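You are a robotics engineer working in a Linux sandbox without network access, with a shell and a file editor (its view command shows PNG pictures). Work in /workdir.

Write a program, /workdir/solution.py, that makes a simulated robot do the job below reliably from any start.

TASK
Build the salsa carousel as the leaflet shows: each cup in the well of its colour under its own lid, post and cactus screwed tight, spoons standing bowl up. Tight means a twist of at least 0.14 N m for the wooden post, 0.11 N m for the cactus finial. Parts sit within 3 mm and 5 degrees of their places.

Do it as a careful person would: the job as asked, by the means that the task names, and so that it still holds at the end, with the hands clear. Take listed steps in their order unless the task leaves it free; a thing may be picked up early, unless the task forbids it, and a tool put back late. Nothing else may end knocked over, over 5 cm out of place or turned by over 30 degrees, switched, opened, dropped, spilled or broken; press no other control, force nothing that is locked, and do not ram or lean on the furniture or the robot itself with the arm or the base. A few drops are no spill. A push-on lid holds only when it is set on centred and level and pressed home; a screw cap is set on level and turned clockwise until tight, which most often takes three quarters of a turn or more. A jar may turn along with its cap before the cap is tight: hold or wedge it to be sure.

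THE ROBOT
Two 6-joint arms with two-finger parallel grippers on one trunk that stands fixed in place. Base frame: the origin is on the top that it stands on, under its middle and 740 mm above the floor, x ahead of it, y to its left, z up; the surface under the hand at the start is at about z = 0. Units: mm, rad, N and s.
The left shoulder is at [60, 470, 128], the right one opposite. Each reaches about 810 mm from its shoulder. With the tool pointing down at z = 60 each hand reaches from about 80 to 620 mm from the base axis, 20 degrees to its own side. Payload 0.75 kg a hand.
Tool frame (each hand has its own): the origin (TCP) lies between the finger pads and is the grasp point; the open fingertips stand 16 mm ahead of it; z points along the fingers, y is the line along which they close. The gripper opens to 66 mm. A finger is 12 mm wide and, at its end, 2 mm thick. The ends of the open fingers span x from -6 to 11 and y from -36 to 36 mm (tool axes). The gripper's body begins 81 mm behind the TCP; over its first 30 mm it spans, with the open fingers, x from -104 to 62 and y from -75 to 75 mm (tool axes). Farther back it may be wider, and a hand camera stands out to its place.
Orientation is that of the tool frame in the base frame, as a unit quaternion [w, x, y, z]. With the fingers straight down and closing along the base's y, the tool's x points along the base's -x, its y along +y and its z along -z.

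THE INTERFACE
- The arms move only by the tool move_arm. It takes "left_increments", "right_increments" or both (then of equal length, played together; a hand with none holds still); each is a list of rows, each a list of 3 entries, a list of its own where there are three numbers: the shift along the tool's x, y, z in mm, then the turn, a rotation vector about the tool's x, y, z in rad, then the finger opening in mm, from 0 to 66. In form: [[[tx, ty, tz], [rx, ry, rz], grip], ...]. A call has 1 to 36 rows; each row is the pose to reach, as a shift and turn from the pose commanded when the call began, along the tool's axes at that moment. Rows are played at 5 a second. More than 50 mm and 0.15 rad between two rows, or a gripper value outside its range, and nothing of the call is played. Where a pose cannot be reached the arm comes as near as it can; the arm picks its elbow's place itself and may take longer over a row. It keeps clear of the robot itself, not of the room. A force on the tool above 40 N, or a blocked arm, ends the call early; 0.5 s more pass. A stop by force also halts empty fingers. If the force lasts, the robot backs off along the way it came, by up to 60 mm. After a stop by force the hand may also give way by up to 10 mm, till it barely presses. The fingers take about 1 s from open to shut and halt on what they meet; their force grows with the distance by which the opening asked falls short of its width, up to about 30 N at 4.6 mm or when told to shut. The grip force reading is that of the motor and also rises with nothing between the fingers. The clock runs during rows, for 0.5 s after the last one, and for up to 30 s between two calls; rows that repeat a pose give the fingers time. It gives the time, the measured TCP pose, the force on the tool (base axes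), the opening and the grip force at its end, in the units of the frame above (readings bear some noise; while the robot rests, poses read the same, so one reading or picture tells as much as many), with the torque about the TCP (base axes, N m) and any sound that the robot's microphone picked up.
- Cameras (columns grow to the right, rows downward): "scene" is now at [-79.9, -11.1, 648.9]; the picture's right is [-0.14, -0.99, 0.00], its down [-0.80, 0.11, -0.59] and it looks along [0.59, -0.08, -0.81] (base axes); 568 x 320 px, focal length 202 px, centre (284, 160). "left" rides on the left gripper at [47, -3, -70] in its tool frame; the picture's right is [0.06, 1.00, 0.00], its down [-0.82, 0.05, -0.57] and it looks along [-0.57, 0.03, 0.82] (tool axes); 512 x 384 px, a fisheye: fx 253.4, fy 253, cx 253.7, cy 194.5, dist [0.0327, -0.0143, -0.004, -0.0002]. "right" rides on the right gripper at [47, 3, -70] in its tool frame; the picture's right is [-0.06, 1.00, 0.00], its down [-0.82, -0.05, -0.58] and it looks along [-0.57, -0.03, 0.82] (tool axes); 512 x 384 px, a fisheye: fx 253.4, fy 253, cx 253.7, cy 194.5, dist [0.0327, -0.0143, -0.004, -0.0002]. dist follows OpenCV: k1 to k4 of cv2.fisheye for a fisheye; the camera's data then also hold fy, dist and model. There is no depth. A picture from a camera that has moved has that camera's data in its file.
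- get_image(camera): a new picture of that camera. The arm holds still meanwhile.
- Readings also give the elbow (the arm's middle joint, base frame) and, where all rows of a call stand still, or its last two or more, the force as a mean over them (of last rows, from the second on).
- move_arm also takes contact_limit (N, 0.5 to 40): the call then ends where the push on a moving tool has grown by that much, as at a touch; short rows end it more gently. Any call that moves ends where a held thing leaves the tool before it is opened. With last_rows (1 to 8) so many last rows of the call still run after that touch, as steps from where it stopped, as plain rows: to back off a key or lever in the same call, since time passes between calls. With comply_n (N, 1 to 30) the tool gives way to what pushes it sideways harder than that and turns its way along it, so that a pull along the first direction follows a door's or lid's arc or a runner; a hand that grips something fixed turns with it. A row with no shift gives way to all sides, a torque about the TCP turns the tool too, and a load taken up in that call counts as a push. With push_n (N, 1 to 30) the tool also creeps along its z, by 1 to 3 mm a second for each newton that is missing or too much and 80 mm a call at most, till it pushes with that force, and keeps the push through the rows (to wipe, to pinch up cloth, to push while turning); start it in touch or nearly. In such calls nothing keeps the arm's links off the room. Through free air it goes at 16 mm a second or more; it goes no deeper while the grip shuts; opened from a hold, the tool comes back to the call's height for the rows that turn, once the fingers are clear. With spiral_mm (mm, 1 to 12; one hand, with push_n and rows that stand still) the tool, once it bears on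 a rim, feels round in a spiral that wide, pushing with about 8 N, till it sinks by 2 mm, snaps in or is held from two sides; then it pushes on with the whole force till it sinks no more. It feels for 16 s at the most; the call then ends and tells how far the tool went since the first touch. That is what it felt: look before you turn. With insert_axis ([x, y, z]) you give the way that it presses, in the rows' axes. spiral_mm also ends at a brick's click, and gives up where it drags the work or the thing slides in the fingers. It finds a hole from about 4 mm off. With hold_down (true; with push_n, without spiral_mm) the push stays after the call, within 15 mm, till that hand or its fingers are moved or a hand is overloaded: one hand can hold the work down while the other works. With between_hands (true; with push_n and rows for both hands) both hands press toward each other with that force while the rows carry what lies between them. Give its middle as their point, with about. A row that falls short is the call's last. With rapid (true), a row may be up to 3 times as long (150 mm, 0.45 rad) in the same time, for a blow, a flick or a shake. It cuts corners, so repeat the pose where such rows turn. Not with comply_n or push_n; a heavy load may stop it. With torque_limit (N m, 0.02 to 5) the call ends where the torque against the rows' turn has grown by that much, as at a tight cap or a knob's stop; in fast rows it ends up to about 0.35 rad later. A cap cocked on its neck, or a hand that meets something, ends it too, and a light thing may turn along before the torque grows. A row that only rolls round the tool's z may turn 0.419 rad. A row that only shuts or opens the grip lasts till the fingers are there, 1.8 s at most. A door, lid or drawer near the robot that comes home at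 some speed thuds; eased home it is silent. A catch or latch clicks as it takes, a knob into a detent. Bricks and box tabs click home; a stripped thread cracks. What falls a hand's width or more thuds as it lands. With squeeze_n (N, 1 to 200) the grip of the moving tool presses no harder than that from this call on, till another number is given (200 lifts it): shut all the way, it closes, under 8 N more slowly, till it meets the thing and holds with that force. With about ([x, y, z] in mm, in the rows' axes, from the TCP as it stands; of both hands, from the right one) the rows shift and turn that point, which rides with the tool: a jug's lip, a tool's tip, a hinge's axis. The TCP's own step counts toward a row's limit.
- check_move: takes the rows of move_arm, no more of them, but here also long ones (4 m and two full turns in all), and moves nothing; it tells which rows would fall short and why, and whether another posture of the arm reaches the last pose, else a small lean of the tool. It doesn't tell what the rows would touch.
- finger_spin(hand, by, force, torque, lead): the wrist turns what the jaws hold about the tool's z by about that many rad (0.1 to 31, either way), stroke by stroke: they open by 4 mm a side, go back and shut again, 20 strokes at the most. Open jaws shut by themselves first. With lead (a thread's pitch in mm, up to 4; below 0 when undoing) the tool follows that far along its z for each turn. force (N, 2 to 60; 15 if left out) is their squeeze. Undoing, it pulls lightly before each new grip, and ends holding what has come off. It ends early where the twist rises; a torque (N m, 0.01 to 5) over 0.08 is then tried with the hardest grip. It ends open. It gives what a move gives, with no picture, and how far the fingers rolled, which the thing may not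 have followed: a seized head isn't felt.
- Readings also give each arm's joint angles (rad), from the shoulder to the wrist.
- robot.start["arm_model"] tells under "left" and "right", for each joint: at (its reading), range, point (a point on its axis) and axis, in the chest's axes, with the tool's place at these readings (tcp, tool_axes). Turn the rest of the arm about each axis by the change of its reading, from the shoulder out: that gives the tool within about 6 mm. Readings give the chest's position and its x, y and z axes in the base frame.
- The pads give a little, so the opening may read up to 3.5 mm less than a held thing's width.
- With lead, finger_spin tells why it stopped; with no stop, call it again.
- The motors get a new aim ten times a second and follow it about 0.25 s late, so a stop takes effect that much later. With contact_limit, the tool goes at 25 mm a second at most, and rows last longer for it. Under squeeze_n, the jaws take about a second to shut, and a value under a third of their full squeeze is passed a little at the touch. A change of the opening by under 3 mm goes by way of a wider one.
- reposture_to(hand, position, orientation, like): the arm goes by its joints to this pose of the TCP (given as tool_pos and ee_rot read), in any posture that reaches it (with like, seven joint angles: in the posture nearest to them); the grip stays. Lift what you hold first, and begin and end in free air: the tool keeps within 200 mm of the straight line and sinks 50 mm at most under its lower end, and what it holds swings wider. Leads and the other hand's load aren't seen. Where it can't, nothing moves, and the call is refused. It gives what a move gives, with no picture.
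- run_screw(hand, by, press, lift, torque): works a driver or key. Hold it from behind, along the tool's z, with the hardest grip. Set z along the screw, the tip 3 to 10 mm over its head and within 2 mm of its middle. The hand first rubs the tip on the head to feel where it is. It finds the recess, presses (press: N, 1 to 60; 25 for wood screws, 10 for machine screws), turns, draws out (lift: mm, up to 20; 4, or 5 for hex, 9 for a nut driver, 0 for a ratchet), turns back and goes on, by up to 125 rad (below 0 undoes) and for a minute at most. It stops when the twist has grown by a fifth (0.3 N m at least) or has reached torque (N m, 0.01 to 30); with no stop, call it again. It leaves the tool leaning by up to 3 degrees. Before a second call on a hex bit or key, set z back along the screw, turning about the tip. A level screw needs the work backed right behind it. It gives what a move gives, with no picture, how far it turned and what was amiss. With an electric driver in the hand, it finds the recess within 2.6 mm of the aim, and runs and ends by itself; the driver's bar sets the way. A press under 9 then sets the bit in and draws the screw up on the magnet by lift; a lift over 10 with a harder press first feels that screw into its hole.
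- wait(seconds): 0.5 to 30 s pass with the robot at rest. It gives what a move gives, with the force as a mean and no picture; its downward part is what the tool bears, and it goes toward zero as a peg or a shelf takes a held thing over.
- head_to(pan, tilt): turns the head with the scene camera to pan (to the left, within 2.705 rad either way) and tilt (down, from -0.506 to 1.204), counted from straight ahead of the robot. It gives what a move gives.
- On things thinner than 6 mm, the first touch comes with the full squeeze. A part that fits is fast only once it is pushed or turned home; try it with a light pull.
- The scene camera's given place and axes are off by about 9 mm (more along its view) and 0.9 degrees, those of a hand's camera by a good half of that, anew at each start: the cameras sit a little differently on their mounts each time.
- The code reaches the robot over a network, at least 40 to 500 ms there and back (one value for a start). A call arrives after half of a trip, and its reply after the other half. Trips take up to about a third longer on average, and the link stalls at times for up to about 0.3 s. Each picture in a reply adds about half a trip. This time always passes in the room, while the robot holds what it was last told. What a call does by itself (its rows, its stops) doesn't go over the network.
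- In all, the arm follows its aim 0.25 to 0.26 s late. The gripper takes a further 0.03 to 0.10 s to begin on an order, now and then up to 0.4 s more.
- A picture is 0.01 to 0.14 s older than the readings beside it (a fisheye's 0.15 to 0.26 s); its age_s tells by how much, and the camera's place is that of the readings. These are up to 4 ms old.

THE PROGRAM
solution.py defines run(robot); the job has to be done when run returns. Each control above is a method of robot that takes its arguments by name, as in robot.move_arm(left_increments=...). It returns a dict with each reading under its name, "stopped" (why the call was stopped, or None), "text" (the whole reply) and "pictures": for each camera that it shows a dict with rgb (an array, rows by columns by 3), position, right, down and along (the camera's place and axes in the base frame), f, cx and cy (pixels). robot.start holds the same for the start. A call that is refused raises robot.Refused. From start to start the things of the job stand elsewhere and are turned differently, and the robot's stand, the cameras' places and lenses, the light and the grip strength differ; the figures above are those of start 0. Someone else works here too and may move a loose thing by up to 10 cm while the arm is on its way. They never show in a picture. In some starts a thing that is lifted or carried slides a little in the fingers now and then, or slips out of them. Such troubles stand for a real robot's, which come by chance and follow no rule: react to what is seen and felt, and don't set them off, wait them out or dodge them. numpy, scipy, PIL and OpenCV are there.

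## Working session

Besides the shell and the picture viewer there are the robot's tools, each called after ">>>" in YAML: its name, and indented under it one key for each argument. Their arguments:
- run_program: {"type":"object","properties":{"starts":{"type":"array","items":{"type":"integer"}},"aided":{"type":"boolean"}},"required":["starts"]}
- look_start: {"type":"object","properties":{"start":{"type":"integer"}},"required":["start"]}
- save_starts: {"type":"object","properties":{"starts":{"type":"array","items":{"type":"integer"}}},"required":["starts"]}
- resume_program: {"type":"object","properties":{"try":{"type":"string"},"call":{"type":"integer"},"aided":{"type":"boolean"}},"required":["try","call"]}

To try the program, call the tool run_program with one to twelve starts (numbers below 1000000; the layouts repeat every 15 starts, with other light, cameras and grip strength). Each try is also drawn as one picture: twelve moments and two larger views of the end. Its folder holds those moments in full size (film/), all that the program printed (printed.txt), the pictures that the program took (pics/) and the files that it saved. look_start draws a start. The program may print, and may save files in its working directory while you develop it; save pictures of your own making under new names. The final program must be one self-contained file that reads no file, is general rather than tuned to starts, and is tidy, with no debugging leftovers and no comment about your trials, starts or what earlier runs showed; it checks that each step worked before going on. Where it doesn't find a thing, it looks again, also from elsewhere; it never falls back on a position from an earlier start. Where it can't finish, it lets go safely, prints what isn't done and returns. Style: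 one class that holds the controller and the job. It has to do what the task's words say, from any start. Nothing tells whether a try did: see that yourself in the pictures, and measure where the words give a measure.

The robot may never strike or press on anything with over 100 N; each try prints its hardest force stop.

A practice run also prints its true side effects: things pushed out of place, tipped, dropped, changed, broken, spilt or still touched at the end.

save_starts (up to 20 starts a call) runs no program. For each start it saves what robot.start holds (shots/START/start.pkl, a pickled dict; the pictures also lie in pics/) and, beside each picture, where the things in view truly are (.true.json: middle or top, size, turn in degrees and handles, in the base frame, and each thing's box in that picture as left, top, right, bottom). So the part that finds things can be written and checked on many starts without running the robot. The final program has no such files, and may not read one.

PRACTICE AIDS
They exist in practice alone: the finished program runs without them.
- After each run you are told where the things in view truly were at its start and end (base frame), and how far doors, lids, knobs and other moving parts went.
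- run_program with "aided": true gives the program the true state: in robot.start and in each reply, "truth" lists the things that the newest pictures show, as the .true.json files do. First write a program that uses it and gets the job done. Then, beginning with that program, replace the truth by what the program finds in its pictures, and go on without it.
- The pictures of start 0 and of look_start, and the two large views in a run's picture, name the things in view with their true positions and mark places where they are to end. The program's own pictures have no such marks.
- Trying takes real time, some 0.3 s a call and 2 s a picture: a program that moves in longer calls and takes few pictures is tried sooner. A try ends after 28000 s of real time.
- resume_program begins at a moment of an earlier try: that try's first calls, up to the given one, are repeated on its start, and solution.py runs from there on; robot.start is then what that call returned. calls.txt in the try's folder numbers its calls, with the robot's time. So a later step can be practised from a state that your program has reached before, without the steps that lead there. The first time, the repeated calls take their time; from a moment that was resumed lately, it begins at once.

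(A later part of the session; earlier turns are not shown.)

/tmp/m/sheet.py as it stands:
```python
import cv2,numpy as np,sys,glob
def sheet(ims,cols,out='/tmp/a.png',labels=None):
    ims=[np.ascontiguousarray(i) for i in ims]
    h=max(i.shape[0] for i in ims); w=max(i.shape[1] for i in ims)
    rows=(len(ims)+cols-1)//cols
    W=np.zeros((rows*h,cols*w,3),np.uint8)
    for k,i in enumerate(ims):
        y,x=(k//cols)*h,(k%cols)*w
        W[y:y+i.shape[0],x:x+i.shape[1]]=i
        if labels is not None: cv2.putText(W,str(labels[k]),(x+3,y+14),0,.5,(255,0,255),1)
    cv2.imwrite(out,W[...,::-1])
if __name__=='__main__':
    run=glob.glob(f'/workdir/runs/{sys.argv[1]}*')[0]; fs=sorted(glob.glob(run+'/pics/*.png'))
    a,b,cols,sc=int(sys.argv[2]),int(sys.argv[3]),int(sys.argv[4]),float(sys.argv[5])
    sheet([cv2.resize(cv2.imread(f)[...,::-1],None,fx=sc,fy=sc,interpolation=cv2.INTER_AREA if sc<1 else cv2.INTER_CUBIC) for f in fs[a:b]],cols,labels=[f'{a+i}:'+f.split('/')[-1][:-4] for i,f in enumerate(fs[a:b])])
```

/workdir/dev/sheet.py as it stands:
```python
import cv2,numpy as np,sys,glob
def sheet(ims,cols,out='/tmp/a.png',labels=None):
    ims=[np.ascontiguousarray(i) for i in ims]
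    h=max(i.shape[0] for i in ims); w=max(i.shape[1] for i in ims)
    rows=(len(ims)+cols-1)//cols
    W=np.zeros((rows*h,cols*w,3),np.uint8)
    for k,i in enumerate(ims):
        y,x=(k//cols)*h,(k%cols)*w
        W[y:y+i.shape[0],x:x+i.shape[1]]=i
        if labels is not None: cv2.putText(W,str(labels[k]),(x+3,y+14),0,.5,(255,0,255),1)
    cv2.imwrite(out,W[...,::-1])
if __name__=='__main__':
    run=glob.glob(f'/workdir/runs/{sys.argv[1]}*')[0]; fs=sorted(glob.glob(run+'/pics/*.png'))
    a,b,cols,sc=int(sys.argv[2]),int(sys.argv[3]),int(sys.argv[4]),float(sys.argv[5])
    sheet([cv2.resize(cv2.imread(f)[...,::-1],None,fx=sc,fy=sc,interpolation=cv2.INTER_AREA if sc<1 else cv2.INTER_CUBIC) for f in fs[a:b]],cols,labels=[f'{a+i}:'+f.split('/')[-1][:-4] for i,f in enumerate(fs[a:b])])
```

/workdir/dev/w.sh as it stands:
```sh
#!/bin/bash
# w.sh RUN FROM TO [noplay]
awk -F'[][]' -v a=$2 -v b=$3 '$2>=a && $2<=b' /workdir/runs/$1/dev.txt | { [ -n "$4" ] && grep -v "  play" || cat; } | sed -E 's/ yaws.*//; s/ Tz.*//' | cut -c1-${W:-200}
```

>>> run_program:
  starts: [76,77,78,79,80,81,82,83,84,85,86,87]
  aided: true

```text
start 76: the program ran to its end; ended at 731 s after 284 calls; force stops 0; side effects: none; picture: runs/019_start76/film.png
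truly, at the start (base frame, mm): carousel foot middle [331.0, 73.0, 39.0], turned 169.0 degrees; glide ring middle [339.0, 501.0, 4.0], turned 4.0 degrees; brass collar middle [147.0, 114.0, 4.0], turned 0.0 degrees; wooden turntable middle [284.0, 300.0, 17.0], turned -76.0 degrees; red salsa cup middle [272.0, -307.0, 23.0], turned -168.0 degrees; red cup lid middle [333.0, -187.0, 14.0], turned 33.0 degrees; yellow salsa cup middle [139.0, -59.0, 23.0], turned -171.0 degrees; yellow cup lid middle [263.0, -458.0, 14.0], turned -168.0 degrees; blue salsa cup middle [168.0, -364.0, 23.0], turned 0.0 degrees; blue cup lid middle [312.0, -63.0, 14.0], turned -102.0 degrees; green salsa cup middle [34.0, -228.0, 23.0], turned -99.0 degrees; green cup lid middle [373.0, -401.0, 14.0], turned 157.0 degrees; salsa spoon middle [426.0, -91.0, 66.0], turned -80.0 degrees; salsa spoon middle [435.0, -140.0, 66.0], turned -80.0 degrees; salsa spoon middle [443.0, -189.0, 66.0], turned -80.0 degrees; salsa spoon middle [452.0, -238.0, 66.0], turned -80.0 degrees
truly, at the end (base frame, mm): carousel foot middle [331.0, 72.0, 39.0], turned 169.0 degrees; brass collar middle [331.0, 72.0, 60.0], turned 120.0 degrees; wooden turntable middle [331.0, 72.0, 39.0], turned 9.0 degrees; red salsa cup middle [385.0, 32.0, 55.0], turned -140.0 degrees; red cup lid middle [333.0, -187.0, 14.0], turned 33.0 degrees; yellow salsa cup middle [372.0, 126.0, 55.0], turned -59.0 degrees; yellow cup lid middle [263.0, -458.0, 14.0], turned -168.0 degrees; blue salsa cup middle [278.0, 111.0, 55.0], turned 67.0 degrees; blue cup lid middle [312.0, -63.0, 14.0], turned -102.0 degrees; green salsa cup middle [25.0, -78.0, 28.0], turned 112.0 degrees; green cup lid middle [373.0, -401.0, 14.0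], turned 157.0 degrees; salsa spoon middle [426.0, -91.0, 66.0], turned -80.0 degrees; salsa spoon middle [435.0, -140.0, 66.0], turned -80.0 degrees; salsa spoon middle [443.0, -189.0, 66.0], turned -80.0 degrees; salsa spoon middle [452.0, -238.0, 66.0], turned -80.0 degrees; wooden post middle [495.0, 451.0, 42.0], turned 25.0 degrees
Setback: rehearsed slip.
Setback: rehearsed slip.
Setback: no grasp takes the green cup to its place.
Setback: no grasp takes the green cup to its place.
Setback: the blue cup does not show where it was.
Setback: no grasp takes the green cup to its place.
Setback: no grasp takes the green cup to its place.
Setback: no grasp takes the green cup to its place.
Setback: no grasp takes the green cup to its place.
Setback: no grasp takes the green cup to its place.
Setback: no grasp takes the green cup to its place.
Setback: no grasp takes the green cup to its place.
File "solution.py", line 2088, in logged
    if s.setbacks >= 7: raise KeyError('dev: enough setbacks')
                        ^^^^^^^^^^^^^^^^^^^^^^^^^^^^^^^^^^^^^^
KeyError: 'dev: enough setbacks'

start 77: the program ran to its end; ended at 701 s after 306 calls; force stops 0; side effects: salsa cup red broken; picture: runs/019_start77/film.png
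truly, at the start (base frame, mm): carousel foot middle [260.0, 58.0, 39.0], turned -175.0 degrees; glide ring middle [427.0, 167.0, 4.0], turned 9.0 degrees; brass collar middle [364.0, 461.0, 4.0], turned -101.0 degrees; wooden turntable middle [245.0, 272.0, 17.0], turned 85.0 degrees; red salsa cup middle [117.0, -318.0, 23.0], turned 85.0 degrees; red cup lid middle [313.0, -311.0, 14.0], turned -122.0 degrees; yellow salsa cup middle [209.0, -178.0, 23.0], turned -19.0 degrees; yellow cup lid middle [46.0, -141.0, 14.0], turned 80.0 degrees; blue salsa cup middle [343.0, -454.0, 23.0], turned 13.0 degrees; blue cup lid middle [433.0, -30.0, 14.0], turned -167.0 degrees; green salsa cup middle [210.0, -338.0, 23.0], turned 33.0 degrees; green cup lid middle [111.0, 39.0, 14.0], turned 3.0 degrees; salsa spoon middle [435.0, -118.0, 66.0], turned -96.0 degrees; salsa spoon middle [430.0, -168.0, 66.0], turned -96.0 degrees; salsa spoon middle [424.0, -218.0, 66.0], turned -96.0 degrees; salsa spoon middle [419.0, -268.0, 66.0], turned -96.0 degrees
truly, at the end (base frame, mm): carousel foot middle [260.0, 58.0, 39.0], turned -175.0 degrees; brass collar middle [261.0, 57.0, 60.0], turned -35.0 degrees; wooden turntable middle [261.0, 57.0, 39.0], turned -157.0 degrees; red cup lid middle [313.0, -311.0, 14.0], turned -122.0 degrees; yellow salsa cup middle [54.0, -57.0, 28.0], turned -3.0 degrees; yellow cup lid middle [244.0, -235.0, 14.0], turned 35.0 degrees; blue salsa cup middle [323.0, 31.0, 55.0], turned -89.0 degrees; blue cup lid middle [433.0, -30.0, 14.0], turned -167.0 degrees; green salsa cup middle [286.0, 120.0, 55.0], turned -112.0 degrees; green cup lid middle [244.0, -136.0, 14.0], turned -26.0 degrees; salsa spoon middle [435.0, -118.0, 66.0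], turned -96.0 degrees; salsa spoon middle [430.0, -168.0, 66.0], turned -96.0 degrees; salsa spoon middle [424.0, -218.0, 66.0], turned -96.0 degrees; salsa spoon middle [419.0, -268.0, 66.0], turned -96.0 degrees; wooden post middle [538.0, 408.0, 42.0], turned 14.0 degrees; cactus finial middle [448.0, 580.0, 31.0], turned 128.0 degrees
Setback: rehearsed slip.
Setback: rehearsed slip.
Setback: the right arm was stopped: it fell short.
Setback: the right arm was stopped: it fell short.
Setback: rehearsed slip.
Setback: no grasp takes the red cup to its place.
Setback: no grasp takes the red cup to its place.
Setback: the right arm was stopped: it fell short.
File "solution.py", line 2088, in logged
    if s.setbacks >= 7: raise KeyError('dev: enough setbacks')
                        ^^^^^^^^^^^^^^^^^^^^^^^^^^^^^^^^^^^^^^
KeyError: 'dev: enough setbacks'

start 78: the program ran to its end; ended at 1300 s after 418 calls; force stops 0; side effects: none; picture: runs/019_start78/film.png
truly, at the start (base frame, mm): carousel foot middle [180.0, 29.0, 39.0], turned -80.0 degrees; glide ring middle [308.0, 205.0, 4.0], turned 100.0 degrees; brass collar middle [233.0, 362.0, 4.0], turned -147.0 degrees; wooden turntable middle [42.0, 251.0, 17.0], turned -82.0 degrees; red salsa cup middle [468.0, -318.0, 23.0], turned 94.0 degrees; red cup lid middle [252.0, -200.0, 14.0], turned 72.0 degrees; yellow salsa cup middle [316.0, -93.0, 23.0], turned -4.0 degrees; yellow cup lid middle [201.0, -306.0, 14.0], turned 65.0 degrees; blue salsa cup middle [91.0, -110.0, 23.0], turned 130.0 degrees; blue cup lid middle [322.0, 11.0, 14.0], turned 38.0 degrees; green salsa cup middle [240.0, -434.0, 23.0], turned 7.0 degrees; green cup lid middle [95.0, -330.0, 14.0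], turned 151.0 degrees; salsa spoon middle [395.0, -122.0, 66.0], turned -91.0 degrees; salsa spoon middle [395.0, -172.0, 66.0], turned -91.0 degrees; salsa spoon middle [394.0, -222.0, 66.0], turned -91.0 degrees; salsa spoon middle [393.0, -272.0, 66.0], turned -91.0 degrees
truly, at the end (base frame, mm): carousel foot middle [180.0, 29.0, 39.0], turned -80.0 degrees; brass collar middle [180.0, 29.0, 60.0], turned 173.0 degrees; wooden turntable middle [180.0, 29.0, 39.0], turned -59.0 degrees; red salsa cup middle [163.0, -35.0, 55.0], turned -160.0 degrees; red cup lid middle [252.0, -200.0, 14.0], turned 72.0 degrees; yellow salsa cup middle [246.0, 13.0, 55.0], turned 122.0 degrees; yellow cup lid middle [201.0, -306.0, 14.0], turned 65.0 degrees; blue salsa cup middle [197.0, 95.0, 55.0], turned 11.0 degrees; blue cup lid middle [285.0, 399.0, 14.0], turned 83.0 degrees; green salsa cup middle [195.0, 4.0, 90.0], turned 109.0 degrees; green cup lid middle [95.0, -330.0, 14.0], turned 151.0 degrees; salsa spoon middle [395.0, -122.0, 66.0], turned -91.0 degrees; salsa spoon middle [395.0, -172.0, 66.0], turned -91.0 degrees; salsa spoon middle [394.0, -222.0, 66.0], turned -91.0 degrees; salsa spoon middle [393.0, -272.0, 66.0], turned -91.0 degrees; wooden post middle [342.0, 448.0, 42.0], turned 143.0 degrees
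Setback: the left arm was stopped: stopped in row 8 (left hand): the held thing left the tool; the commanded pose is now the measured one.
Setback: rehearsed slip.
Setback: rehearsed slip.
Setback: no grasp takes the green cup to its place.
Setback: no grasp takes the green cup to its place.
Setback: no grasp takes the green cup to its place.
Setback: the green cup does not show where it was.
Setback: the green cup does not show where it was.
Setback: the green cup does not show where it was.
Setback: the green cup does not show where it was.
Setback: the green cup does not show where it was.
Setback: the green cup does not show where it was.
File "solution.py", line 2088, in logged
    if s.setbacks >= 7: raise KeyError('dev: enough setbacks')
                        ^^^^^^^^^^^^^^^^^^^^^^^^^^^^^^^^^^^^^^
KeyError: 'dev: enough setbacks'

start 79: the program ran to its end; ended at 1079 s after 404 calls; force stops 0; side effects: none; picture: runs/019_start79/film.png
truly, at the start (base frame, mm): carousel foot middle [409.0, 6.0, 39.0], turned -170.0 degrees; glide ring middle [267.0, 403.0, 4.0], turned -63.0 degrees; brass collar middle [312.0, 262.0, 4.0], turned -152.0 degrees; wooden turntable middle [124.0, 206.0, 17.0], turned -108.0 degrees; red salsa cup middle [204.0, -430.0, 23.0], turned 175.0 degrees; red cup lid middle [247.0, -106.0, 14.0], turned 117.0 degrees; yellow salsa cup middle [228.0, 6.0, 23.0], turned -141.0 degrees; yellow cup lid middle [322.0, -495.0, 14.0], turned -77.0 degrees; blue salsa cup middle [480.0, -382.0, 23.0], turned 23.0 degrees; blue cup lid middle [290.0, -254.0, 14.0], turned -171.0 degrees; green salsa cup middle [187.0, -214.0, 23.0], turned -169.0 degrees; green cup lid middle [119.0, -80.0, 14.0], turned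 79.0 degrees; salsa spoon middle [375.0, -179.0, 66.0], turned -82.0 degrees; salsa spoon middle [382.0, -229.0, 66.0], turned -82.0 degrees; salsa spoon middle [389.0, -278.0, 66.0], turned -82.0 degrees; salsa spoon middle [396.0, -328.0, 66.0], turned -82.0 degrees
truly, at the end (base frame, mm): carousel foot middle [347.0, 27.0, 39.0], turned -171.0 degrees; brass collar middle [347.0, 28.0, 60.0], turned 20.0 degrees; wooden turntable middle [347.0, 28.0, 39.0], turned 102.0 degrees; red salsa cup middle [384.0, 85.0, 55.0], turned -5.0 degrees; red cup lid middle [247.0, -106.0, 14.0], turned 117.0 degrees; yellow salsa cup middle [292.0, 64.0, 55.0], turned 7.0 degrees; yellow cup lid middle [322.0, -495.0, 14.0], turned -77.0 degrees; blue salsa cup middle [479.0, -219.0, 29.0], turned 96.0 degrees; blue cup lid middle [290.0, -254.0, 14.0], turned -171.0 degrees; green salsa cup middle [404.0, -8.0, 55.0], turned 43.0 degrees; green cup lid middle [119.0, -80.0, 14.0], turned 79.0 degrees; salsa spoon middle [375.0, -179.0, 66.0], turned -82.0 degrees; salsa spoon middle [382.0, -229.0, 66.0], turned -82.0 degrees; salsa spoon middle [389.0, -278.0, 66.0], turned -82.0 degrees; salsa spoon middle [396.0, -328.0, 66.0], turned -82.0 degrees; wooden post middle [333.0, 403.0, 42.0], turned -132.0 degrees
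Setback: the foot does not show where it was.
Setback: rehearsed slip.
Setback: the blue cup does not show where it was.
Setback: the blue cup does not show where it was.
Setback: rehearsed slip.
Setback: the blue cup does not show where it was.
Setback: the blue cup does not show where it was.
Setback: the blue cup does not show where it was.
Setback: the blue cup does not show where it was.
Setback: the blue cup does not show where it was.
Setback: the blue cup does not show where it was.
Setback: the blue cup does not show where it was.
File "solution.py", line 2088, in logged
    if s.setbacks >= 7: raise KeyError('dev: enough setbacks')
                        ^^^^^^^^^^^^^^^^^^^^^^^^^^^^^^^^^^^^^^
KeyError: 'dev: enough setbacks'

start 80: the program ran to its end; ended at 2014 s after 699 calls; force stops 0; side effects: none; picture: runs/019_start80/film.png
truly, at the start (base frame, mm): carousel foot middle [310.0, 28.0, 39.0], turned -89.0 degrees; glide ring middle [399.0, 318.0, 4.0], turned -144.0 degrees; brass collar middle [254.0, 422.0, 4.0], turned -113.0 degrees; wooden turntable middle [126.0, 255.0, 17.0], turned 162.0 degrees; red salsa cup middle [235.0, -340.0, 23.0], turned 157.0 degrees; red cup lid middle [506.0, -357.0, 14.0], turned 151.0 degrees; yellow salsa cup middle [139.0, 36.0, 23.0], turned -120.0 degrees; yellow cup lid middle [23.0, -260.0, 14.0], turned 168.0 degrees; blue salsa cup middle [399.0, -438.0, 23.0], turned -165.0 degrees; blue cup lid middle [446.0, 56.0, 14.0], turned 81.0 degrees; green salsa cup middle [158.0, -114.0, 23.0], turned 77.0 degrees; green cup lid middle [200.0, -254.0, 14.0], turned -165.0 degrees; salsa spoon middle [344.0, -163.0, 66.0], turned -75.0 degrees; salsa spoon middle [357.0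, -212.0, 66.0], turned -75.0 degrees; salsa spoon middle [370.0, -260.0, 66.0], turned -75.0 degrees; salsa spoon middle [382.0, -308.0, 66.0], turned -75.0 degrees
truly, at the end (base frame, mm): carousel foot middle [310.0, 28.0, 39.0], turned -89.0 degrees; brass collar middle [310.0, 28.0, 60.0], turned 20.0 degrees; wooden turntable middle [310.0, 28.0, 39.0], turned 26.0 degrees; red salsa cup middle [374.0, 7.0, 55.0], turned 161.0 degrees; red cup lid middle [375.0, 7.0, 86.0], turned 164.0 degrees; yellow salsa cup middle [331.0, 91.0, 55.0], turned 59.0 degrees; yellow cup lid middle [331.0, 92.0, 86.0], turned -30.0 degrees; blue salsa cup middle [246.0, 50.0, 55.0], turned -176.0 degrees; blue cup lid middle [273.0, 0.0, 57.0], turned 144.0 degrees; green salsa cup middle [289.0, -37.0, 55.0], turned 87.0 degrees; green cup lid middle [273.0, -88.0, 29.0], turned -173.0 degrees; salsa spoon middle [344.0, -164.0, 66.0], turned -75.0 degrees; salsa spoon middle [357.0, -212.0, 66.0], turned -75.0 degrees; salsa spoon middle [370.0, -260.0, 66.0], turned -75.0 degrees; salsa spoon middle [382.0, -309.0, 66.0], turned -75.0 degrees; wooden post middle [475.0, 320.0, 12.0], turned -85.0 degrees
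Setback: rehearsed slip.
Setback: rehearsed slip.
Setback: rehearsed slip.
Setback: rehearsed slip.
Setback: rehearsed slip.
Setback: rehearsed slip.
Setback: the blue lid does not show where it was.
Setback: the left arm was stopped: stopped in row 6 (left hand): the held thing left the tool; the commanded pose is now the measured one.
Setback: the blue lid does not show where it was.
Setback: no grasp takes the blue lid to its place.
Setback: no grasp takes the blue lid to its place.
Setback: no grasp takes the blue lid to its place.
Setback: no grasp takes the blue lid to its place.
Setback: no grasp takes the blue lid to its place.
Setback: no grasp takes the blue lid to its place.
Setback: no grasp takes the blue lid to its place.
Setback: no grasp takes the blue lid to its place.
Setback: no grasp takes the blue lid to its place.
File "solution.py", line 2088, in logged
    if s.setbacks >= 7: raise KeyError('dev: enough setbacks')
                        ^^^^^^^^^^^^^^^^^^^^^^^^^^^^^^^^^^^^^^
KeyError: 'dev: enough setbacks'

start 81: the program ran to its end; ended at 1276 s after 434 calls; force stops 0; side effects: none; picture: runs/019_start81/film.png
truly, at the start (base frame, mm): carousel foot middle [387.0, 79.0, 39.0], turned -76.0 degrees; glide ring middle [244.0, 109.0, 4.0], turned 115.0 degrees; brass collar middle [324.0, 536.0, 4.0], turned -66.0 degrees; wooden turntable middle [282.0, 326.0, 17.0], turned -60.0 degrees; red salsa cup middle [51.0, -203.0, 23.0], turned 18.0 degrees; red cup lid middle [139.0, 89.0, 14.0], turned 141.0 degrees; yellow salsa cup middle [246.0, -26.0, 23.0], turned -50.0 degrees; yellow cup lid middle [167.0, -317.0, 14.0], turned -103.0 degrees; blue salsa cup middle [521.0, -217.0, 23.0], turned -99.0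 degrees; blue cup lid middle [239.0, -184.0, 14.0], turned 30.0 degrees; green salsa cup middle [322.0, -437.0, 23.0], turned -34.0 degrees; green cup lid middle [365.0, -79.0, 14.0], turned -167.0 degrees; salsa spoon middle [376.0, -179.0, 66.0], turned -100.0 degrees; salsa spoon middle [367.0, -229.0, 66.0], turned -100.0 degrees; salsa spoon middle [359.0, -278.0, 66.0], turned -100.0 degrees; salsa spoon middle [351.0, -327.0, 66.0], turned -100.0 degrees
truly, at the end (base frame, mm): carousel foot middle [387.0, 79.0, 39.0], turned -76.0 degrees; brass collar middle [387.0, 78.0, 60.0], turned 9.0 degrees; wooden turntable middle [387.0, 78.0, 39.0], turned 121.0 degrees; red salsa cup middle [404.0, 143.0, 55.0], turned 106.0 degrees; red cup lid middle [405.0, 143.0, 86.0], turned -7.0 degrees; yellow salsa cup middle [322.0, 95.0, 55.0], turned -4.0 degrees; yellow cup lid middle [323.0, 94.0, 86.0], turned 109.0 degrees; blue salsa cup middle [370.0, 13.0, 55.0], turned 38.0 degrees; blue cup lid middle [369.0, 14.0, 86.0], turned 136.0 degrees; green salsa cup middle [453.0, 61.0, 55.0], turned 73.0 degrees; green cup lid middle [452.0, 60.0, 86.0], turned -20.0 degrees; salsa spoon middle [376.0, -179.0, 66.0], turned -100.0 degrees; salsa spoon middle [367.0, -229.0, 66.0], turned -100.0 degrees; salsa spoon middle [359.0, -278.0, 66.0], turned -100.0 degrees; salsa spoon middle [351.0, -327.0, 66.0], turned -100.0 degrees; wooden post middle [270.0, 555.0, 42.0], turned -80.0 degrees
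Setback: rehearsed slip.
Setback: rehearsed slip.
Setback: rehearsed slip.
 == 'post' or s.robot.reply['t'] > 3000: raise KeyError('dev: stop')
                                                                                 ^^^^^^^^^^^^^^^^^^^^^^^^^^^
KeyError: 'dev: stop'

start 82: the program ran to its end; ended at 1871 s after 743 calls; force stops 0; side effects: none; picture: runs/019_start82/film.png
truly, at the start (base frame, mm): carousel foot middle [295.0, 60.0, 39.0], turned -90.0 degrees; glide ring middle [264.0, 550.0, 4.0], turned -117.0 degrees; brass collar middle [515.0, 483.0, 4.0], turned -11.0 degrees; wooden turntable middle [252.0, 318.0, 17.0], turned 16.0 degrees; red salsa cup middle [122.0, 59.0, 23.0], turned 151.0 degrees; red cup lid middle [430.0, -10.0, 14.0], turned 134.0 degrees; yellow salsa cup middle [306.0, -414.0, 23.0], turned 84.0 degrees; yellow cup lid middle [64.0, -145.0, 14.0], turned 19.0 degrees; blue salsa cup middle [24.0, -281.0, 23.0], turned 94.0 degrees; blue cup lid middle [345.0, -69.0, 14.0], turned 94.0 degrees; green salsa cup middle [242.0, -327.0, 23.0], turned 71.0 degrees; green cup lid middle [237.0, -181.0, 14.0], turned 59.0 degrees; salsa spoon middle [362.0, -160.0, 66.0], turned -85.0 degrees; salsa spoon middle [367.0, -210.0, 66.0], turned -85.0 degrees; salsa spoon middle [371.0, -260.0, 66.0], turned -85.0 degrees; salsa spoon middle [376.0, -309.0, 66.0], turned -85.0 degrees
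truly, at the end (base frame, mm): brass collar middle [295.0, 60.0, 60.0], turned -54.0 degrees; wooden turntable middle [295.0, 61.0, 39.0], turned 20.0 degrees; red salsa cup middle [356.0, 32.0, 55.0], turned 170.0 degrees; red cup lid middle [430.0, -10.0, 14.0], turned 134.0 degrees; yellow salsa cup middle [324.0, 123.0, 55.0], turned 29.0 degrees; yellow cup lid middle [64.0, -145.0, 14.0], turned 19.0 degrees; blue salsa cup middle [234.0, 90.0, 55.0], turned -65.0 degrees; blue cup lid middle [345.0, -69.0, 14.0], turned 94.0 degrees; green salsa cup middle [267.0, 0.0, 55.0], turned -136.0 degrees; green cup lid middle [267.0, -1.0, 86.0], turned 57.0 degrees; salsa spoon middle [362.0, -160.0, 66.0], turned -85.0 degrees; salsa spoon middle [367.0, -210.0, 66.0], turned -85.0 degrees; salsa spoon middle [371.0, -260.0, 66.0], turned -85.0 degrees; salsa spoon middle [376.0, -309.0, 66.0], turned -85.0 degrees; wooden post middle [426.0, 561.0, 42.0], turned 134.0 degrees; cactus finial middle [516.0, 380.0, 31.0], turned -58.0 degrees
Setback: rehearsed slip.
Setback: the right arm was stopped: it fell short.
Setback: rehearsed slip.
Setback: the green lid cannot be found.
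Setback: the green lid cannot be found.
Setback: the green lid cannot be found.
Setback: the green lid cannot be found.
Setback: the green lid cannot be found.
Setback: the green lid cannot be found.
File "solution.py", line 2088, in logged
    if s.setbacks >= 7: raise KeyError('dev: enough setbacks')
                        ^^^^^^^^^^^^^^^^^^^^^^^^^^^^^^^^^^^^^^
KeyError: 'dev: enough setbacks'

start 83: the program ran to its end; ended at 1720 s after 644 calls; force stops 0; side effects: none; picture: runs/019_start83/film.png
truly, at the start (base frame, mm): carousel foot middle [281.0, -23.0, 39.0], turned -100.0 degrees; glide ring middle [438.0, 65.0, 4.0], turned 15.0 degrees; brass collar middle [243.0, 422.0, 4.0], turned -72.0 degrees; wooden turntable middle [220.0, 199.0, 17.0], turned 97.0 degrees; red salsa cup middle [195.0, -346.0, 23.0], turned -147.0 degrees; red cup lid middle [405.0, -545.0, 14.0], turned 12.0 degrees; yellow salsa cup middle [290.0, -403.0, 23.0], turned -151.0 degrees; yellow cup lid middle [258.0, -510.0, 14.0], turned -1.0 degrees; blue salsa cup middle [572.0, -312.0, 23.0], turned 22.0 degrees; blue cup lid middle [100.0, -34.0, 14.0], turned -66.0 degrees; green salsa cup middle [424.0, -99.0, 23.0], turned -91.0 degrees; green cup lid middle [150.0, -116.0, 14.0], turned 178.0 degrees; salsa spoon middle [409.0, -215.0, 66.0], turned -101.0 degrees; salsa spoon middle [399.0, -264.0, 66.0], turned -101.0 degrees; salsa spoon middle [390.0, -313.0, 66.0], turned -101.0 degrees; salsa spoon middle [380.0, -362.0, 66.0], turned -101.0 degrees
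truly, at the end (base frame, mm): carousel foot middle [281.0, -23.0, 39.0], turned -100.0 degrees; brass collar middle [281.0, -24.0, 60.0], turned -114.0 degrees; wooden turntable middle [281.0, -24.0, 39.0], turned 158.0 degrees; red salsa cup middle [255.0, 38.0, 55.0], turned -33.0 degrees; red cup lid middle [256.0, 39.0, 86.0], turned -14.0 degrees; yellow salsa cup middle [218.0, -50.0, 55.0], turned 66.0 degrees; yellow cup lid middle [217.0, -50.0, 86.0], turned -18.0 degrees; blue salsa cup middle [308.0, -86.0, 55.0], turned -128.0 degrees; blue cup lid middle [269.0, -68.0, 48.0], turned -131.0 degrees; green salsa cup middle [342.0, 1.0, 55.0], turned -179.0 degrees; green cup lid middle [247.0, -15.0, 61.0], turned 143.0 degrees; salsa spoon middle [410.0, -215.0, 66.0], turned -101.0 degrees; salsa spoon middle [400.0, -264.0, 66.0], turned -101.0 degrees; salsa spoon middle [390.0, -313.0, 66.0], turned -101.0 degrees; salsa spoon middle [380.0, -362.0, 66.0], turned -102.0 degrees; wooden post middle [490.0, 369.0, 42.0], turned -63.0 degrees
Setback: rehearsed slip.
Setback: rehearsed slip.
Setback: the left arm was stopped: stopped in row 9 (left hand): the held thing left the tool; the commanded pose is now the measured one.
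Setback: rehearsed slip.
Setback: rehearsed slip.
Setback: rehearsed slip.
Setback: rehearsed slip.
 == 'post' or s.robot.reply['t'] > 3000: raise KeyError('dev: stop')
                                                                                 ^^^^^^^^^^^^^^^^^^^^^^^^^^^
KeyError: 'dev: stop'

start 84: the program ran to its end; ended at 1285 s after 489 calls; force stops 0; side effects: none; picture: runs/019_start84/film.png
truly, at the start (base frame, mm): carousel foot middle [297.0, -16.0, 39.0], turned 166.0 degrees; brass collar middle [311.0, 356.0, 4.0], turned 86.0 degrees; wooden turntable middle [119.0, 264.0, 17.0], turned -125.0 degrees; red salsa cup middle [320.0, -407.0, 23.0], turned 82.0 degrees; red cup lid middle [319.0, -281.0, 14.0], turned 98.0 degrees; yellow salsa cup middle [133.0, -146.0, 23.0], turned -28.0 degrees; yellow cup lid middle [321.0, -524.0, 14.0], turned -63.0 degrees; blue salsa cup middle [205.0, -558.0, 23.0], turned 133.0 degrees; blue cup lid middle [24.0, -184.0, 14.0], turned 91.0 degrees; green salsa cup middle [303.0, -184.0, 23.0], turned -70.0 degrees; green cup lid middle [531.0, -308.0, 14.0], turned -121.0 degrees; salsa spoon middle [405.0, -235.0, 66.0], turned -90.0 degrees; salsa spoon middle [405.0, -285.0, 66.0], turned -90.0 degrees; salsa spoon middle [405.0, -335.0, 66.0], turned -90.0 degrees; salsa spoon middle [405.0, -385.0, 66.0], turned -90.0 degrees; wooden post middle [464.0, 155.0, 42.0], turned -92.0 degrees
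truly, at the end (base frame, mm): carousel foot middle [297.0, -16.0, 39.0], turned 166.0 degrees; brass collar middle [297.0, -16.0, 60.0], turned -180.0 degrees; wooden turntable middle [297.0, -16.0, 39.0], turned 18.0 degrees; red salsa cup middle [357.0, -46.0, 55.0], turned -93.0 degrees; red cup lid middle [356.0, -46.0, 86.0], turned -73.0 degrees; yellow salsa cup middle [329.0, 44.0, 55.0], turned 92.0 degrees; yellow cup lid middle [329.0, 44.0, 86.0], turned 105.0 degrees; blue salsa cup middle [237.0, 16.0, 55.0], turned 135.0 degrees; blue cup lid middle [238.0, 16.0, 86.0], turned 64.0 degrees; green salsa cup middle [266.0, -74.0, 55.0], turned 142.0 degrees; green cup lid middle [267.0, -74.0, 86.0], turned 19.0 degrees; salsa spoon middle [405.0, -235.0, 66.0], turned -90.0 degrees; salsa spoon middle [405.0, -285.0, 66.0], turned -90.0 degrees; wooden post middle [464.0, 155.0, 42.0], turned -92.0 degrees; cactus finial middle [402.0, 151.0, 31.0], turned -59.0 degrees; leaflet middle [602.0, -30.0, 133.0], turned -91.0 degrees
Setback: rehearsed slip.
Setback: no grasp takes the red cup to its place.
Setback: no grasp takes the red cup to its place.
Setback: no grasp takes the red cup to its place.
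Setback: no grasp takes the red cup to its place.
Setback: no grasp takes the red cup to its place.
Setback: rehearsed slip.
Setback: no grasp takes the red cup to its place.
Setback: rehearsed slip.
Setback: rehearsed slip.
 == 'post' or s.robot.reply['t'] > 3000: raise KeyError('dev: stop')
                                                                                 ^^^^^^^^^^^^^^^^^^^^^^^^^^^
KeyError: 'dev: stop'

start 85: the program ran to its end; ended at 1016 s after 389 calls; force stops 0; side effects: none; picture: runs/019_start85/film.png
truly, at the start (base frame, mm): carousel foot middle [283.0, -44.0, 39.0], turned -87.0 degrees; glide ring middle [460.0, -31.0, 4.0], turned 175.0 degrees; brass collar middle [396.0, 481.0, 4.0], turned 61.0 degrees; wooden turntable middle [168.0, 191.0, 17.0], turned -24.0 degrees; red salsa cup middle [310.0, -323.0, 23.0], turned -159.0 degrees; red cup lid middle [350.0, -521.0, 14.0], turned 106.0 degrees; yellow salsa cup middle [24.0, -203.0, 23.0], turned 118.0 degrees; yellow cup lid middle [189.0, -556.0, 14.0], turned -82.0 degrees; blue salsa cup middle [146.0, -232.0, 23.0], turned -77.0 degrees; blue cup lid middle [98.0, -4.0, 14.0], turned -107.0 degrees; green salsa cup middle [425.0, -114.0, 23.0], turned -59.0 degrees; green cup lid middle [563.0, -389.0, 14.0], turned -56.0 degrees; salsa spoon middle [427.0, -228.0, 66.0], turned -101.0 degrees; salsa spoon middle [417.0, -277.0, 66.0], turned -101.0 degrees; salsa spoon middle [407.0, -326.0, 66.0], turned -101.0 degrees; salsa spoon middle [397.0, -375.0, 66.0], turned -101.0 degrees
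truly, at the end (base frame, mm): carousel foot middle [283.0, -44.0, 39.0], turned -87.0 degrees; brass collar middle [283.0, -44.0, 60.0], turned -8.0 degrees; wooden turntable middle [283.0, -44.0, 39.0], turned -31.0 degrees; red salsa cup middle [299.0, -109.0, 55.0], turned 53.0 degrees; red cup lid middle [298.0, -109.0, 86.0], turned 180.0 degrees; yellow salsa cup middle [348.0, -28.0, 55.0], turned 86.0 degrees; yellow cup lid middle [347.0, -28.0, 86.0], turned -83.0 degrees; blue salsa cup middle [266.0, 20.0, 55.0], turned -93.0 degrees; blue cup lid middle [266.0, 19.0, 86.0], turned -153.0 degrees; green salsa cup middle [220.0, -61.0, 55.0], turned -14.0 degrees; green cup lid middle [219.0, -61.0, 86.0], turned -23.0 degrees; salsa spoon middle [427.0, -228.0, 66.0], turned -101.0 degrees; salsa spoon middle [417.0, -277.0, 66.0], turned -101.0 degrees; salsa spoon middle [407.0, -326.0, 66.0], turned -101.0 degrees; salsa spoon middle [397.0, -375.0, 66.0], turned -101.0 degrees; wooden post middle [123.0, 362.0, 42.0], turned -105.0 degrees
Setback: the ring does not show where it was.
Setback: rehearsed slip.
Setback: rehearsed slip.
 == 'post' or s.robot.reply['t'] > 3000: raise KeyError('dev: stop')
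                                                                                 ^^^^^^^^^^^^^^^^^^^^^^^^^^^
KeyError: 'dev: stop'

start 86: the program ran to its end; ended at 1010 s after 402 calls; force stops 0; side effects: none; picture: runs/019_start86/film.png
truly, at the start (base frame, mm): carousel foot middle [380.0, 68.0, 39.0], turned 173.0 degrees; glide ring middle [554.0, 389.0, 4.0], turned 133.0 degrees; brass collar middle [332.0, 408.0, 4.0], turned 55.0 degrees; wooden turntable middle [184.0, 269.0, 17.0], turned -88.0 degrees; red salsa cup middle [219.0, -216.0, 23.0], turned 13.0 degrees; red cup lid middle [19.0, -96.0, 14.0], turned 166.0 degrees; yellow salsa cup middle [112.0, 65.0, 23.0], turned 78.0 degrees; yellow cup lid middle [423.0, -420.0, 14.0], turned 144.0 degrees; blue salsa cup middle [317.0, -175.0, 23.0], turned -48.0 degrees; blue cup lid middle [237.0, -74.0, 14.0], turned -104.0 degrees; green salsa cup middle [96.0, -312.0, 23.0], turned -80.0 degrees; green cup lid middle [286.0, -346.0, 14.0], turned 150.0 degrees; salsa spoon middle [424.0, -99.0, 66.0], turned -97.0 degrees; salsa spoon middle [418.0, -149.0, 66.0], turned -97.0 degrees; salsa spoon middle [412.0, -199.0, 66.0], turned -97.0 degrees; salsa spoon middle [407.0, -248.0, 66.0], turned -97.0 degrees
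truly, at the end (base frame, mm): carousel foot middle [380.0, 68.0, 39.0], turned 173.0 degrees; brass collar middle [380.0, 67.0, 60.0], turned 21.0 degrees; wooden turntable middle [379.0, 67.0, 39.0], turned -76.0 degrees; red salsa cup middle [344.0, 11.0, 55.0], turned 10.0 degrees; red cup lid middle [360.0, -68.0, 14.0], turned 123.0 degrees; yellow salsa cup middle [436.0, 34.0, 55.0], turned 138.0 degrees; yellow cup lid middle [437.0, 34.0, 86.0], turned -83.0 degrees; blue salsa cup middle [415.0, 124.0, 55.0], turned -17.0 degrees; blue cup lid middle [416.0, 124.0, 86.0], turned -144.0 degrees; green salsa cup middle [321.0, 103.0, 55.0], turned 128.0 degrees; green cup lid middle [322.0, 103.0, 86.0], turned -75.0 degrees; salsa spoon middle [424.0, -99.0, 66.0], turned -97.0 degrees; salsa spoon middle [418.0, -149.0, 66.0], turned -97.0 degrees; salsa spoon middle [412.0, -199.0, 66.0], turned -97.0 degrees; salsa spoon middle [407.0, -248.0, 66.0], turned -97.0 degrees; wooden post middle [411.0, 554.0, 42.0], turned 39.0 degrees
Setback: rehearsed slip.
Setback: no grasp takes the red lid to its place.
Setback: no grasp takes the red lid to its place.
Setback: rehearsed slip.
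Setback: no grasp takes the red lid to its place.
Setback: no grasp takes the red lid to its place.
Setback: no grasp takes the red lid to its place.
Setback: no grasp takes the red lid to its place.
Setback: no grasp takes the red lid to its place.
Setback: no grasp takes the red lid to its place.
Setback: rehearsed slip.
Setback: no grasp takes the red lid to its place.
Setback: no grasp takes the red lid to its place.
Setback: no grasp takes the red lid to its place.
Setback: no grasp takes the red lid to its place.
Setback: no grasp takes the red lid to its place.
Setback: no grasp takes the red lid to its place.
Setback: no grasp takes the red lid to its place.
File "solution.py", line 2088, in logged
    if s.setbacks >= 7: raise KeyError('dev: enough setbacks')
                        ^^^^^^^^^^^^^^^^^^^^^^^^^^^^^^^^^^^^^^
KeyError: 'dev: enough setbacks'

start 87: the program ran to its end; ended at 1223 s after 466 calls; force stops 0; side effects: none; picture: runs/019_start87/film.png
truly, at the start (base frame, mm): carousel foot middle [277.0, -53.0, 39.0], turned -97.0 degrees; glide ring middle [400.0, 88.0, 4.0], turned -65.0 degrees; brass collar middle [354.0, 475.0, 4.0], turned 174.0 degrees; wooden turntable middle [159.0, 160.0, 17.0], turned -91.0 degrees; red salsa cup middle [339.0, -459.0, 23.0], turned 165.0 degrees; red cup lid middle [429.0, -111.0, 14.0], turned 1.0 degrees; yellow salsa cup middle [236.0, -202.0, 23.0], turned 174.0 degrees; yellow cup lid middle [219.0, -454.0, 14.0], turned -171.0 degrees; blue salsa cup middle [86.0, -323.0, 23.0], turned 95.0 degrees; blue cup lid middle [516.0, -268.0, 14.0], turned -13.0 degrees; green salsa cup middle [124.0, -112.0, 23.0], turned 93.0 degrees; green cup lid middle [404.0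, -571.0, 14.0], turned 19.0 degrees; salsa spoon middle [397.0, -233.0, 66.0], turned -94.0 degrees; salsa spoon middle [393.0, -282.0, 66.0], turned -94.0 degrees; salsa spoon middle [390.0, -332.0, 66.0], turned -94.0 degrees; salsa spoon middle [387.0, -382.0, 66.0], turned -94.0 degrees
truly, at the end (base frame, mm): carousel foot middle [277.0, -53.0, 39.0], turned -97.0 degrees; brass collar middle [277.0, -53.0, 60.0], turned -17.0 degrees; wooden turntable middle [277.0, -53.0, 39.0], turned 156.0 degrees; red salsa cup middle [254.0, 10.0, 55.0], turned -117.0 degrees; red cup lid middle [254.0, 9.0, 86.0], turned -90.0 degrees; yellow salsa cup middle [216.0, -76.0, 55.0], turned -173.0 degrees; yellow cup lid middle [217.0, -76.0, 86.0], turned -73.0 degrees; blue salsa cup middle [300.0, -115.0, 55.0], turned 93.0 degrees; blue cup lid middle [301.0, -115.0, 86.0], turned 9.0 degrees; green salsa cup middle [339.0, -29.0, 55.0], turned 99.0 degrees; green cup lid middle [467.0, -56.0, 14.0], turned 41.0 degrees; salsa spoon middle [397.0, -233.0, 66.0], turned -94.0 degrees; salsa spoon middle [393.0, -282.0, 66.0], turned -94.0 degrees; salsa spoon middle [390.0, -332.0, 66.0], turned -94.0 degrees; salsa spoon middle [387.0, -382.0, 66.0], turned -94.0 degrees; wooden post middle [224.0, 373.0, 42.0], turned 129.0 degrees
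Setback: the right arm was stopped: stopped in row 8 (right hand): the held thing left the tool; the commanded pose is now the measured one.
Setback: rehearsed slip.
Setback: the yellow lid does not show where it was.
Setback: rehearsed slip.
Setback: rehearsed slip.
Setback: rehearsed slip.
 == 'post' or s.robot.reply['t'] > 3000: raise KeyError('dev: stop')
                                                                                 ^^^^^^^^^^^^^^^^^^^^^^^^^^^
KeyError: 'dev: stop'
```

```bash
cd /workdir/runs; for d in 019_*; do echo "== $d"; grep -E "DROP|left the tool; the commanded pose is now the measured one \[" $d/dev.txt | cut -c1-110; done
```

```text
== 019_start76
[119] DROP red cup tilt -0.7 from [ 328.5 -189.2  109. ]
[207] DROP green cup tilt 0.7 from [ 80.5 -47.1 103.1]
== 019_start77
[116] DROP blue cup plain from [ 306.9 -414.8  122.8]
[175] DROP yellow cup tilt -0.7 from [240.6  -9.9 141.2]
[278] DROP red cup tilt -0.7 from [171.7  45.3 124.6]
== 019_start78
[67] TEXT move_arm stopped in row 8 (left hand): the held thing left the tool; the commanded pose is now the m
[154] DROP yellow cup plain from [250.1   2.4 103.1]
[200] DROP green cup plain from [183.4   2.4 138.3]
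== 019_start79
[218] DROP blue cup tilt -1.3 from [ 478.3 -220.5  154.8]
[282] DROP yellow cup tilt -0.7 from [342.6 162.6 133.4]
== 019_start80
[111] DROP blue cup plain from [355.7 -62.7 191.3]
[185] DROP yellow cup tilt -0.7 from [182.7  28.5 104.8]
[274] DROP green cup plain from [224.4  80.1  97.4]
[397] DROP red cup tilt -1.0 from [ 316.9 -213.9  177.6]
[437] DROP green lid plain from [266.8 -87.5 122. ]
[465] DROP blue lid tilt -0.7 from [277.5  36.9 142.6]
[533] TEXT move_arm stopped in row 6 (left hand): the held thing left the tool; the commanded pose is now the 
== 019_start81
[131] DROP green cup plain from [401.4  29.2 136.2]
[179] DROP yellow cup tilt -0.7 from [445.   33.7 132.1]
[338] DROP red lid plain from [310.3  16.9 139.5]
== 019_start82
[156] DROP green cup tilt -1.3 from [ 259.  -263.6  128.7]
[363] DROP green lid tilt -0.7 from [268.8   4.9 156.3]
== 019_start83
[162] DROP green cup tilt -0.7 from [395.  -70.9 104.3]
[228] DROP red cup tilt -0.7 from [ 307.1 -125.1  147.3]
[310] TEXT move_arm stopped in row 9 (left hand): the held thing left the tool; the commanded pose is now the 
[352] DROP yellow lid tilt -0.7 from [246.7 -61.7 137.1]
[549] DROP blue lid plain from [248.3 -57.9 141.9]
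[579] DROP red lid plain from [ 474.2 -278.8  141.1]
[630] DROP green lid plain from [234.8 -39.5 161. ]
== 019_start84
[135] DROP red cup plain from [277.9 -79.8 134.7]
[221] DROP green cup plain from [ 320.3 -369.4  174.6]
[321] DROP green lid tilt -0.7 from [ 476.2 -212.8  154.2]
[386] DROP red lid tilt -1.0 from [ 345.7 -183.5  143.1]
== 019_start85
[160] DROP red cup plain from [ 325.6 -244.   107.1]
[304] DROP green lid plain from [ 437.5 -163.4  175.6]
== 019_start86
[227] DROP red lid tilt -0.7 from [330.7 -12.1 135.6]
[279] DROP blue lid tilt -0.7 from [157.3  99.3 101.2]
[358] DROP green lid tilt -0.7 from [ 353.6 -181.9  123.4]
== 019_start87
[122] TEXT move_arm stopped in row 8 (right hand): the held thing left the tool; the commanded pose is now the
[223] DROP yellow cup tilt -0.7 from [225.8 -67.9 104. ]
[349] DROP blue lid tilt -0.7 from [ 330.8 -113.3  162.9]
[403] DROP red lid plain from [265.4   6.6 132.6]
[453] DROP green lid plain from [379.1 -62.9 124.6]
```

```bash
cd /workdir/dev; n=$(grep DROP ../runs/019_start87/dev.txt | tail -1 | sed -E 's/\[([0-9]+)\].*/\1/'); W=230 ./w.sh 019_start87 $((n-1)) 999 noplay | head -60
```

```text
[452] look right ['green lid'] True green lid:0.96/1.1/0.5 FAIL:  green lid err [ 1.   1.5 -0.7] tilt 0/0.4
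[453] DROP green lid plain from [379.1 -62.9 124.6]
[455] SETBACK RuntimeError('rehearsed slip') play < travel < insert < insert < fit < advance
[456] truth green lid ([467.0, -56.0, 14.0], 0)
[456] LOSE green lid
[460] look right ['green lid'] True turntable:0.72/0.8/0.2 blue lid:1.00/0.3/0.0 yellow lid:1.00/0.2/0.1 green cup:0.88/0.3/0.2 red cup:0.88/0.3/0.0 green lid:0.97/1.9/3.2 red lid:1.00/0.4/0.1 collar:0.91/0.3/0.3 FAIL:  green lid 
[460] INSPECT
[463] look left ['red lid'] True turntable:0.79/0.4/0.2 red cup:0.93/0.2/0.2 red lid:1.00/0.5/0.1 yellow cup:0.96/0.2/0.2 green cup:0.71/0.3/0.1 yellow lid:1.00/0.1/0.1 green lid:0.96/1.4/1.7 blue lid:1.00/0.3/0.1 collar:0.84/0.5/
[463] SITS red lid True [ 0.1 -0.3 -0.1] 0.1
[463] SITS yellow lid True [ 1.1 -0.6 -0.3] 0.1
[463] SITS blue lid True [-0.2  0.9 -0.1] 0.2
[463] SITS green cup True [-0.1 -0.3  0.5] 0.7
[463] SITS green lid True [-0.6 -0.5 -2. ] 1.3
[463] SITS green lid True [-0.6 -0.5 -2. ] 1.3
[463] SITS green lid True [-0.6 -0.5 -2. ] 1.3
[466] look right ['green lid'] True turntable:0.70/0.3/0.2 blue lid:1.00/0.2/0.0 yellow lid:1.00/0.2/0.0 green cup:0.81/0.4/0.2 green lid:1.00/0.3/1.3 red cup:0.88/0.3/0.1 red lid:1.00/0.3/0.0 collar:0.87/0.2/0.2 FAIL:  green lid 
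[466] SITS green lid True [-0.6 -0.6 -2. ] 2.4
[466] SETTLE green lid [-0.6 -0.6 -2. ] 2.4
[466] CHECKPOINT left 6 t 1222.5 cpu 237 wall 1676
[466] Traceback (most recent call last):
```

```bash
cd /workdir/dev; W=330 ./w.sh 019_start87 456 466 noplay | grep look; python3 ovs.py 019_start87 2 1 460 463 466; cat ovs.py
```

```text
[460] look right ['green lid'] True turntable:0.72/0.8/0.2 blue lid:1.00/0.3/0.0 yellow lid:1.00/0.2/0.1 green cup:0.88/0.3/0.2 red cup:0.88/0.3/0.0 green lid:0.97/1.9/3.2 red lid:1.00/0.4/0.1 collar:0.91/0.3/0.3 FAIL:  green lid err [-126.7   29.1   71.5] tilt 0/2.6
[463] look left ['red lid'] True turntable:0.79/0.4/0.2 red cup:0.93/0.2/0.2 red lid:1.00/0.5/0.1 yellow cup:0.96/0.2/0.2 green cup:0.71/0.3/0.1 yellow lid:1.00/0.1/0.1 green lid:0.96/1.4/1.7 blue lid:1.00/0.3/0.1 collar:0.84/0.5/0.3 FAIL:  red lid err [1.6 2.3 0.4] tilt 0/0.3
[466] look right ['green lid'] True turntable:0.70/0.3/0.2 blue lid:1.00/0.2/0.0 yellow lid:1.00/0.2/0.0 green cup:0.81/0.4/0.2 green lid:1.00/0.3/1.3 red cup:0.88/0.3/0.1 red lid:1.00/0.3/0.0 collar:0.87/0.2/0.2 FAIL:  green lid err [-126.5   29.7   70.4] tilt 0/2.1
import sys,glob,cv2,os
from sheet import sheet
run=glob.glob(f'/workdir/runs/{sys.argv[1]}')[0]; cols=int(sys.argv[2]); sc=float(sys.argv[3]); ims=[];lab=[]
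for n in sys.argv[4:]:
    f=f'{run}/ov/{int(n):04d}.jpg'
    if os.path.exists(f): ims.append(cv2.resize(cv2.imread(f)[...,::-1],None,fx=sc,fy=sc,interpolation=cv2.INTER_AREA)); lab.append(n)
sheet(ims,cols,labels=lab)
```

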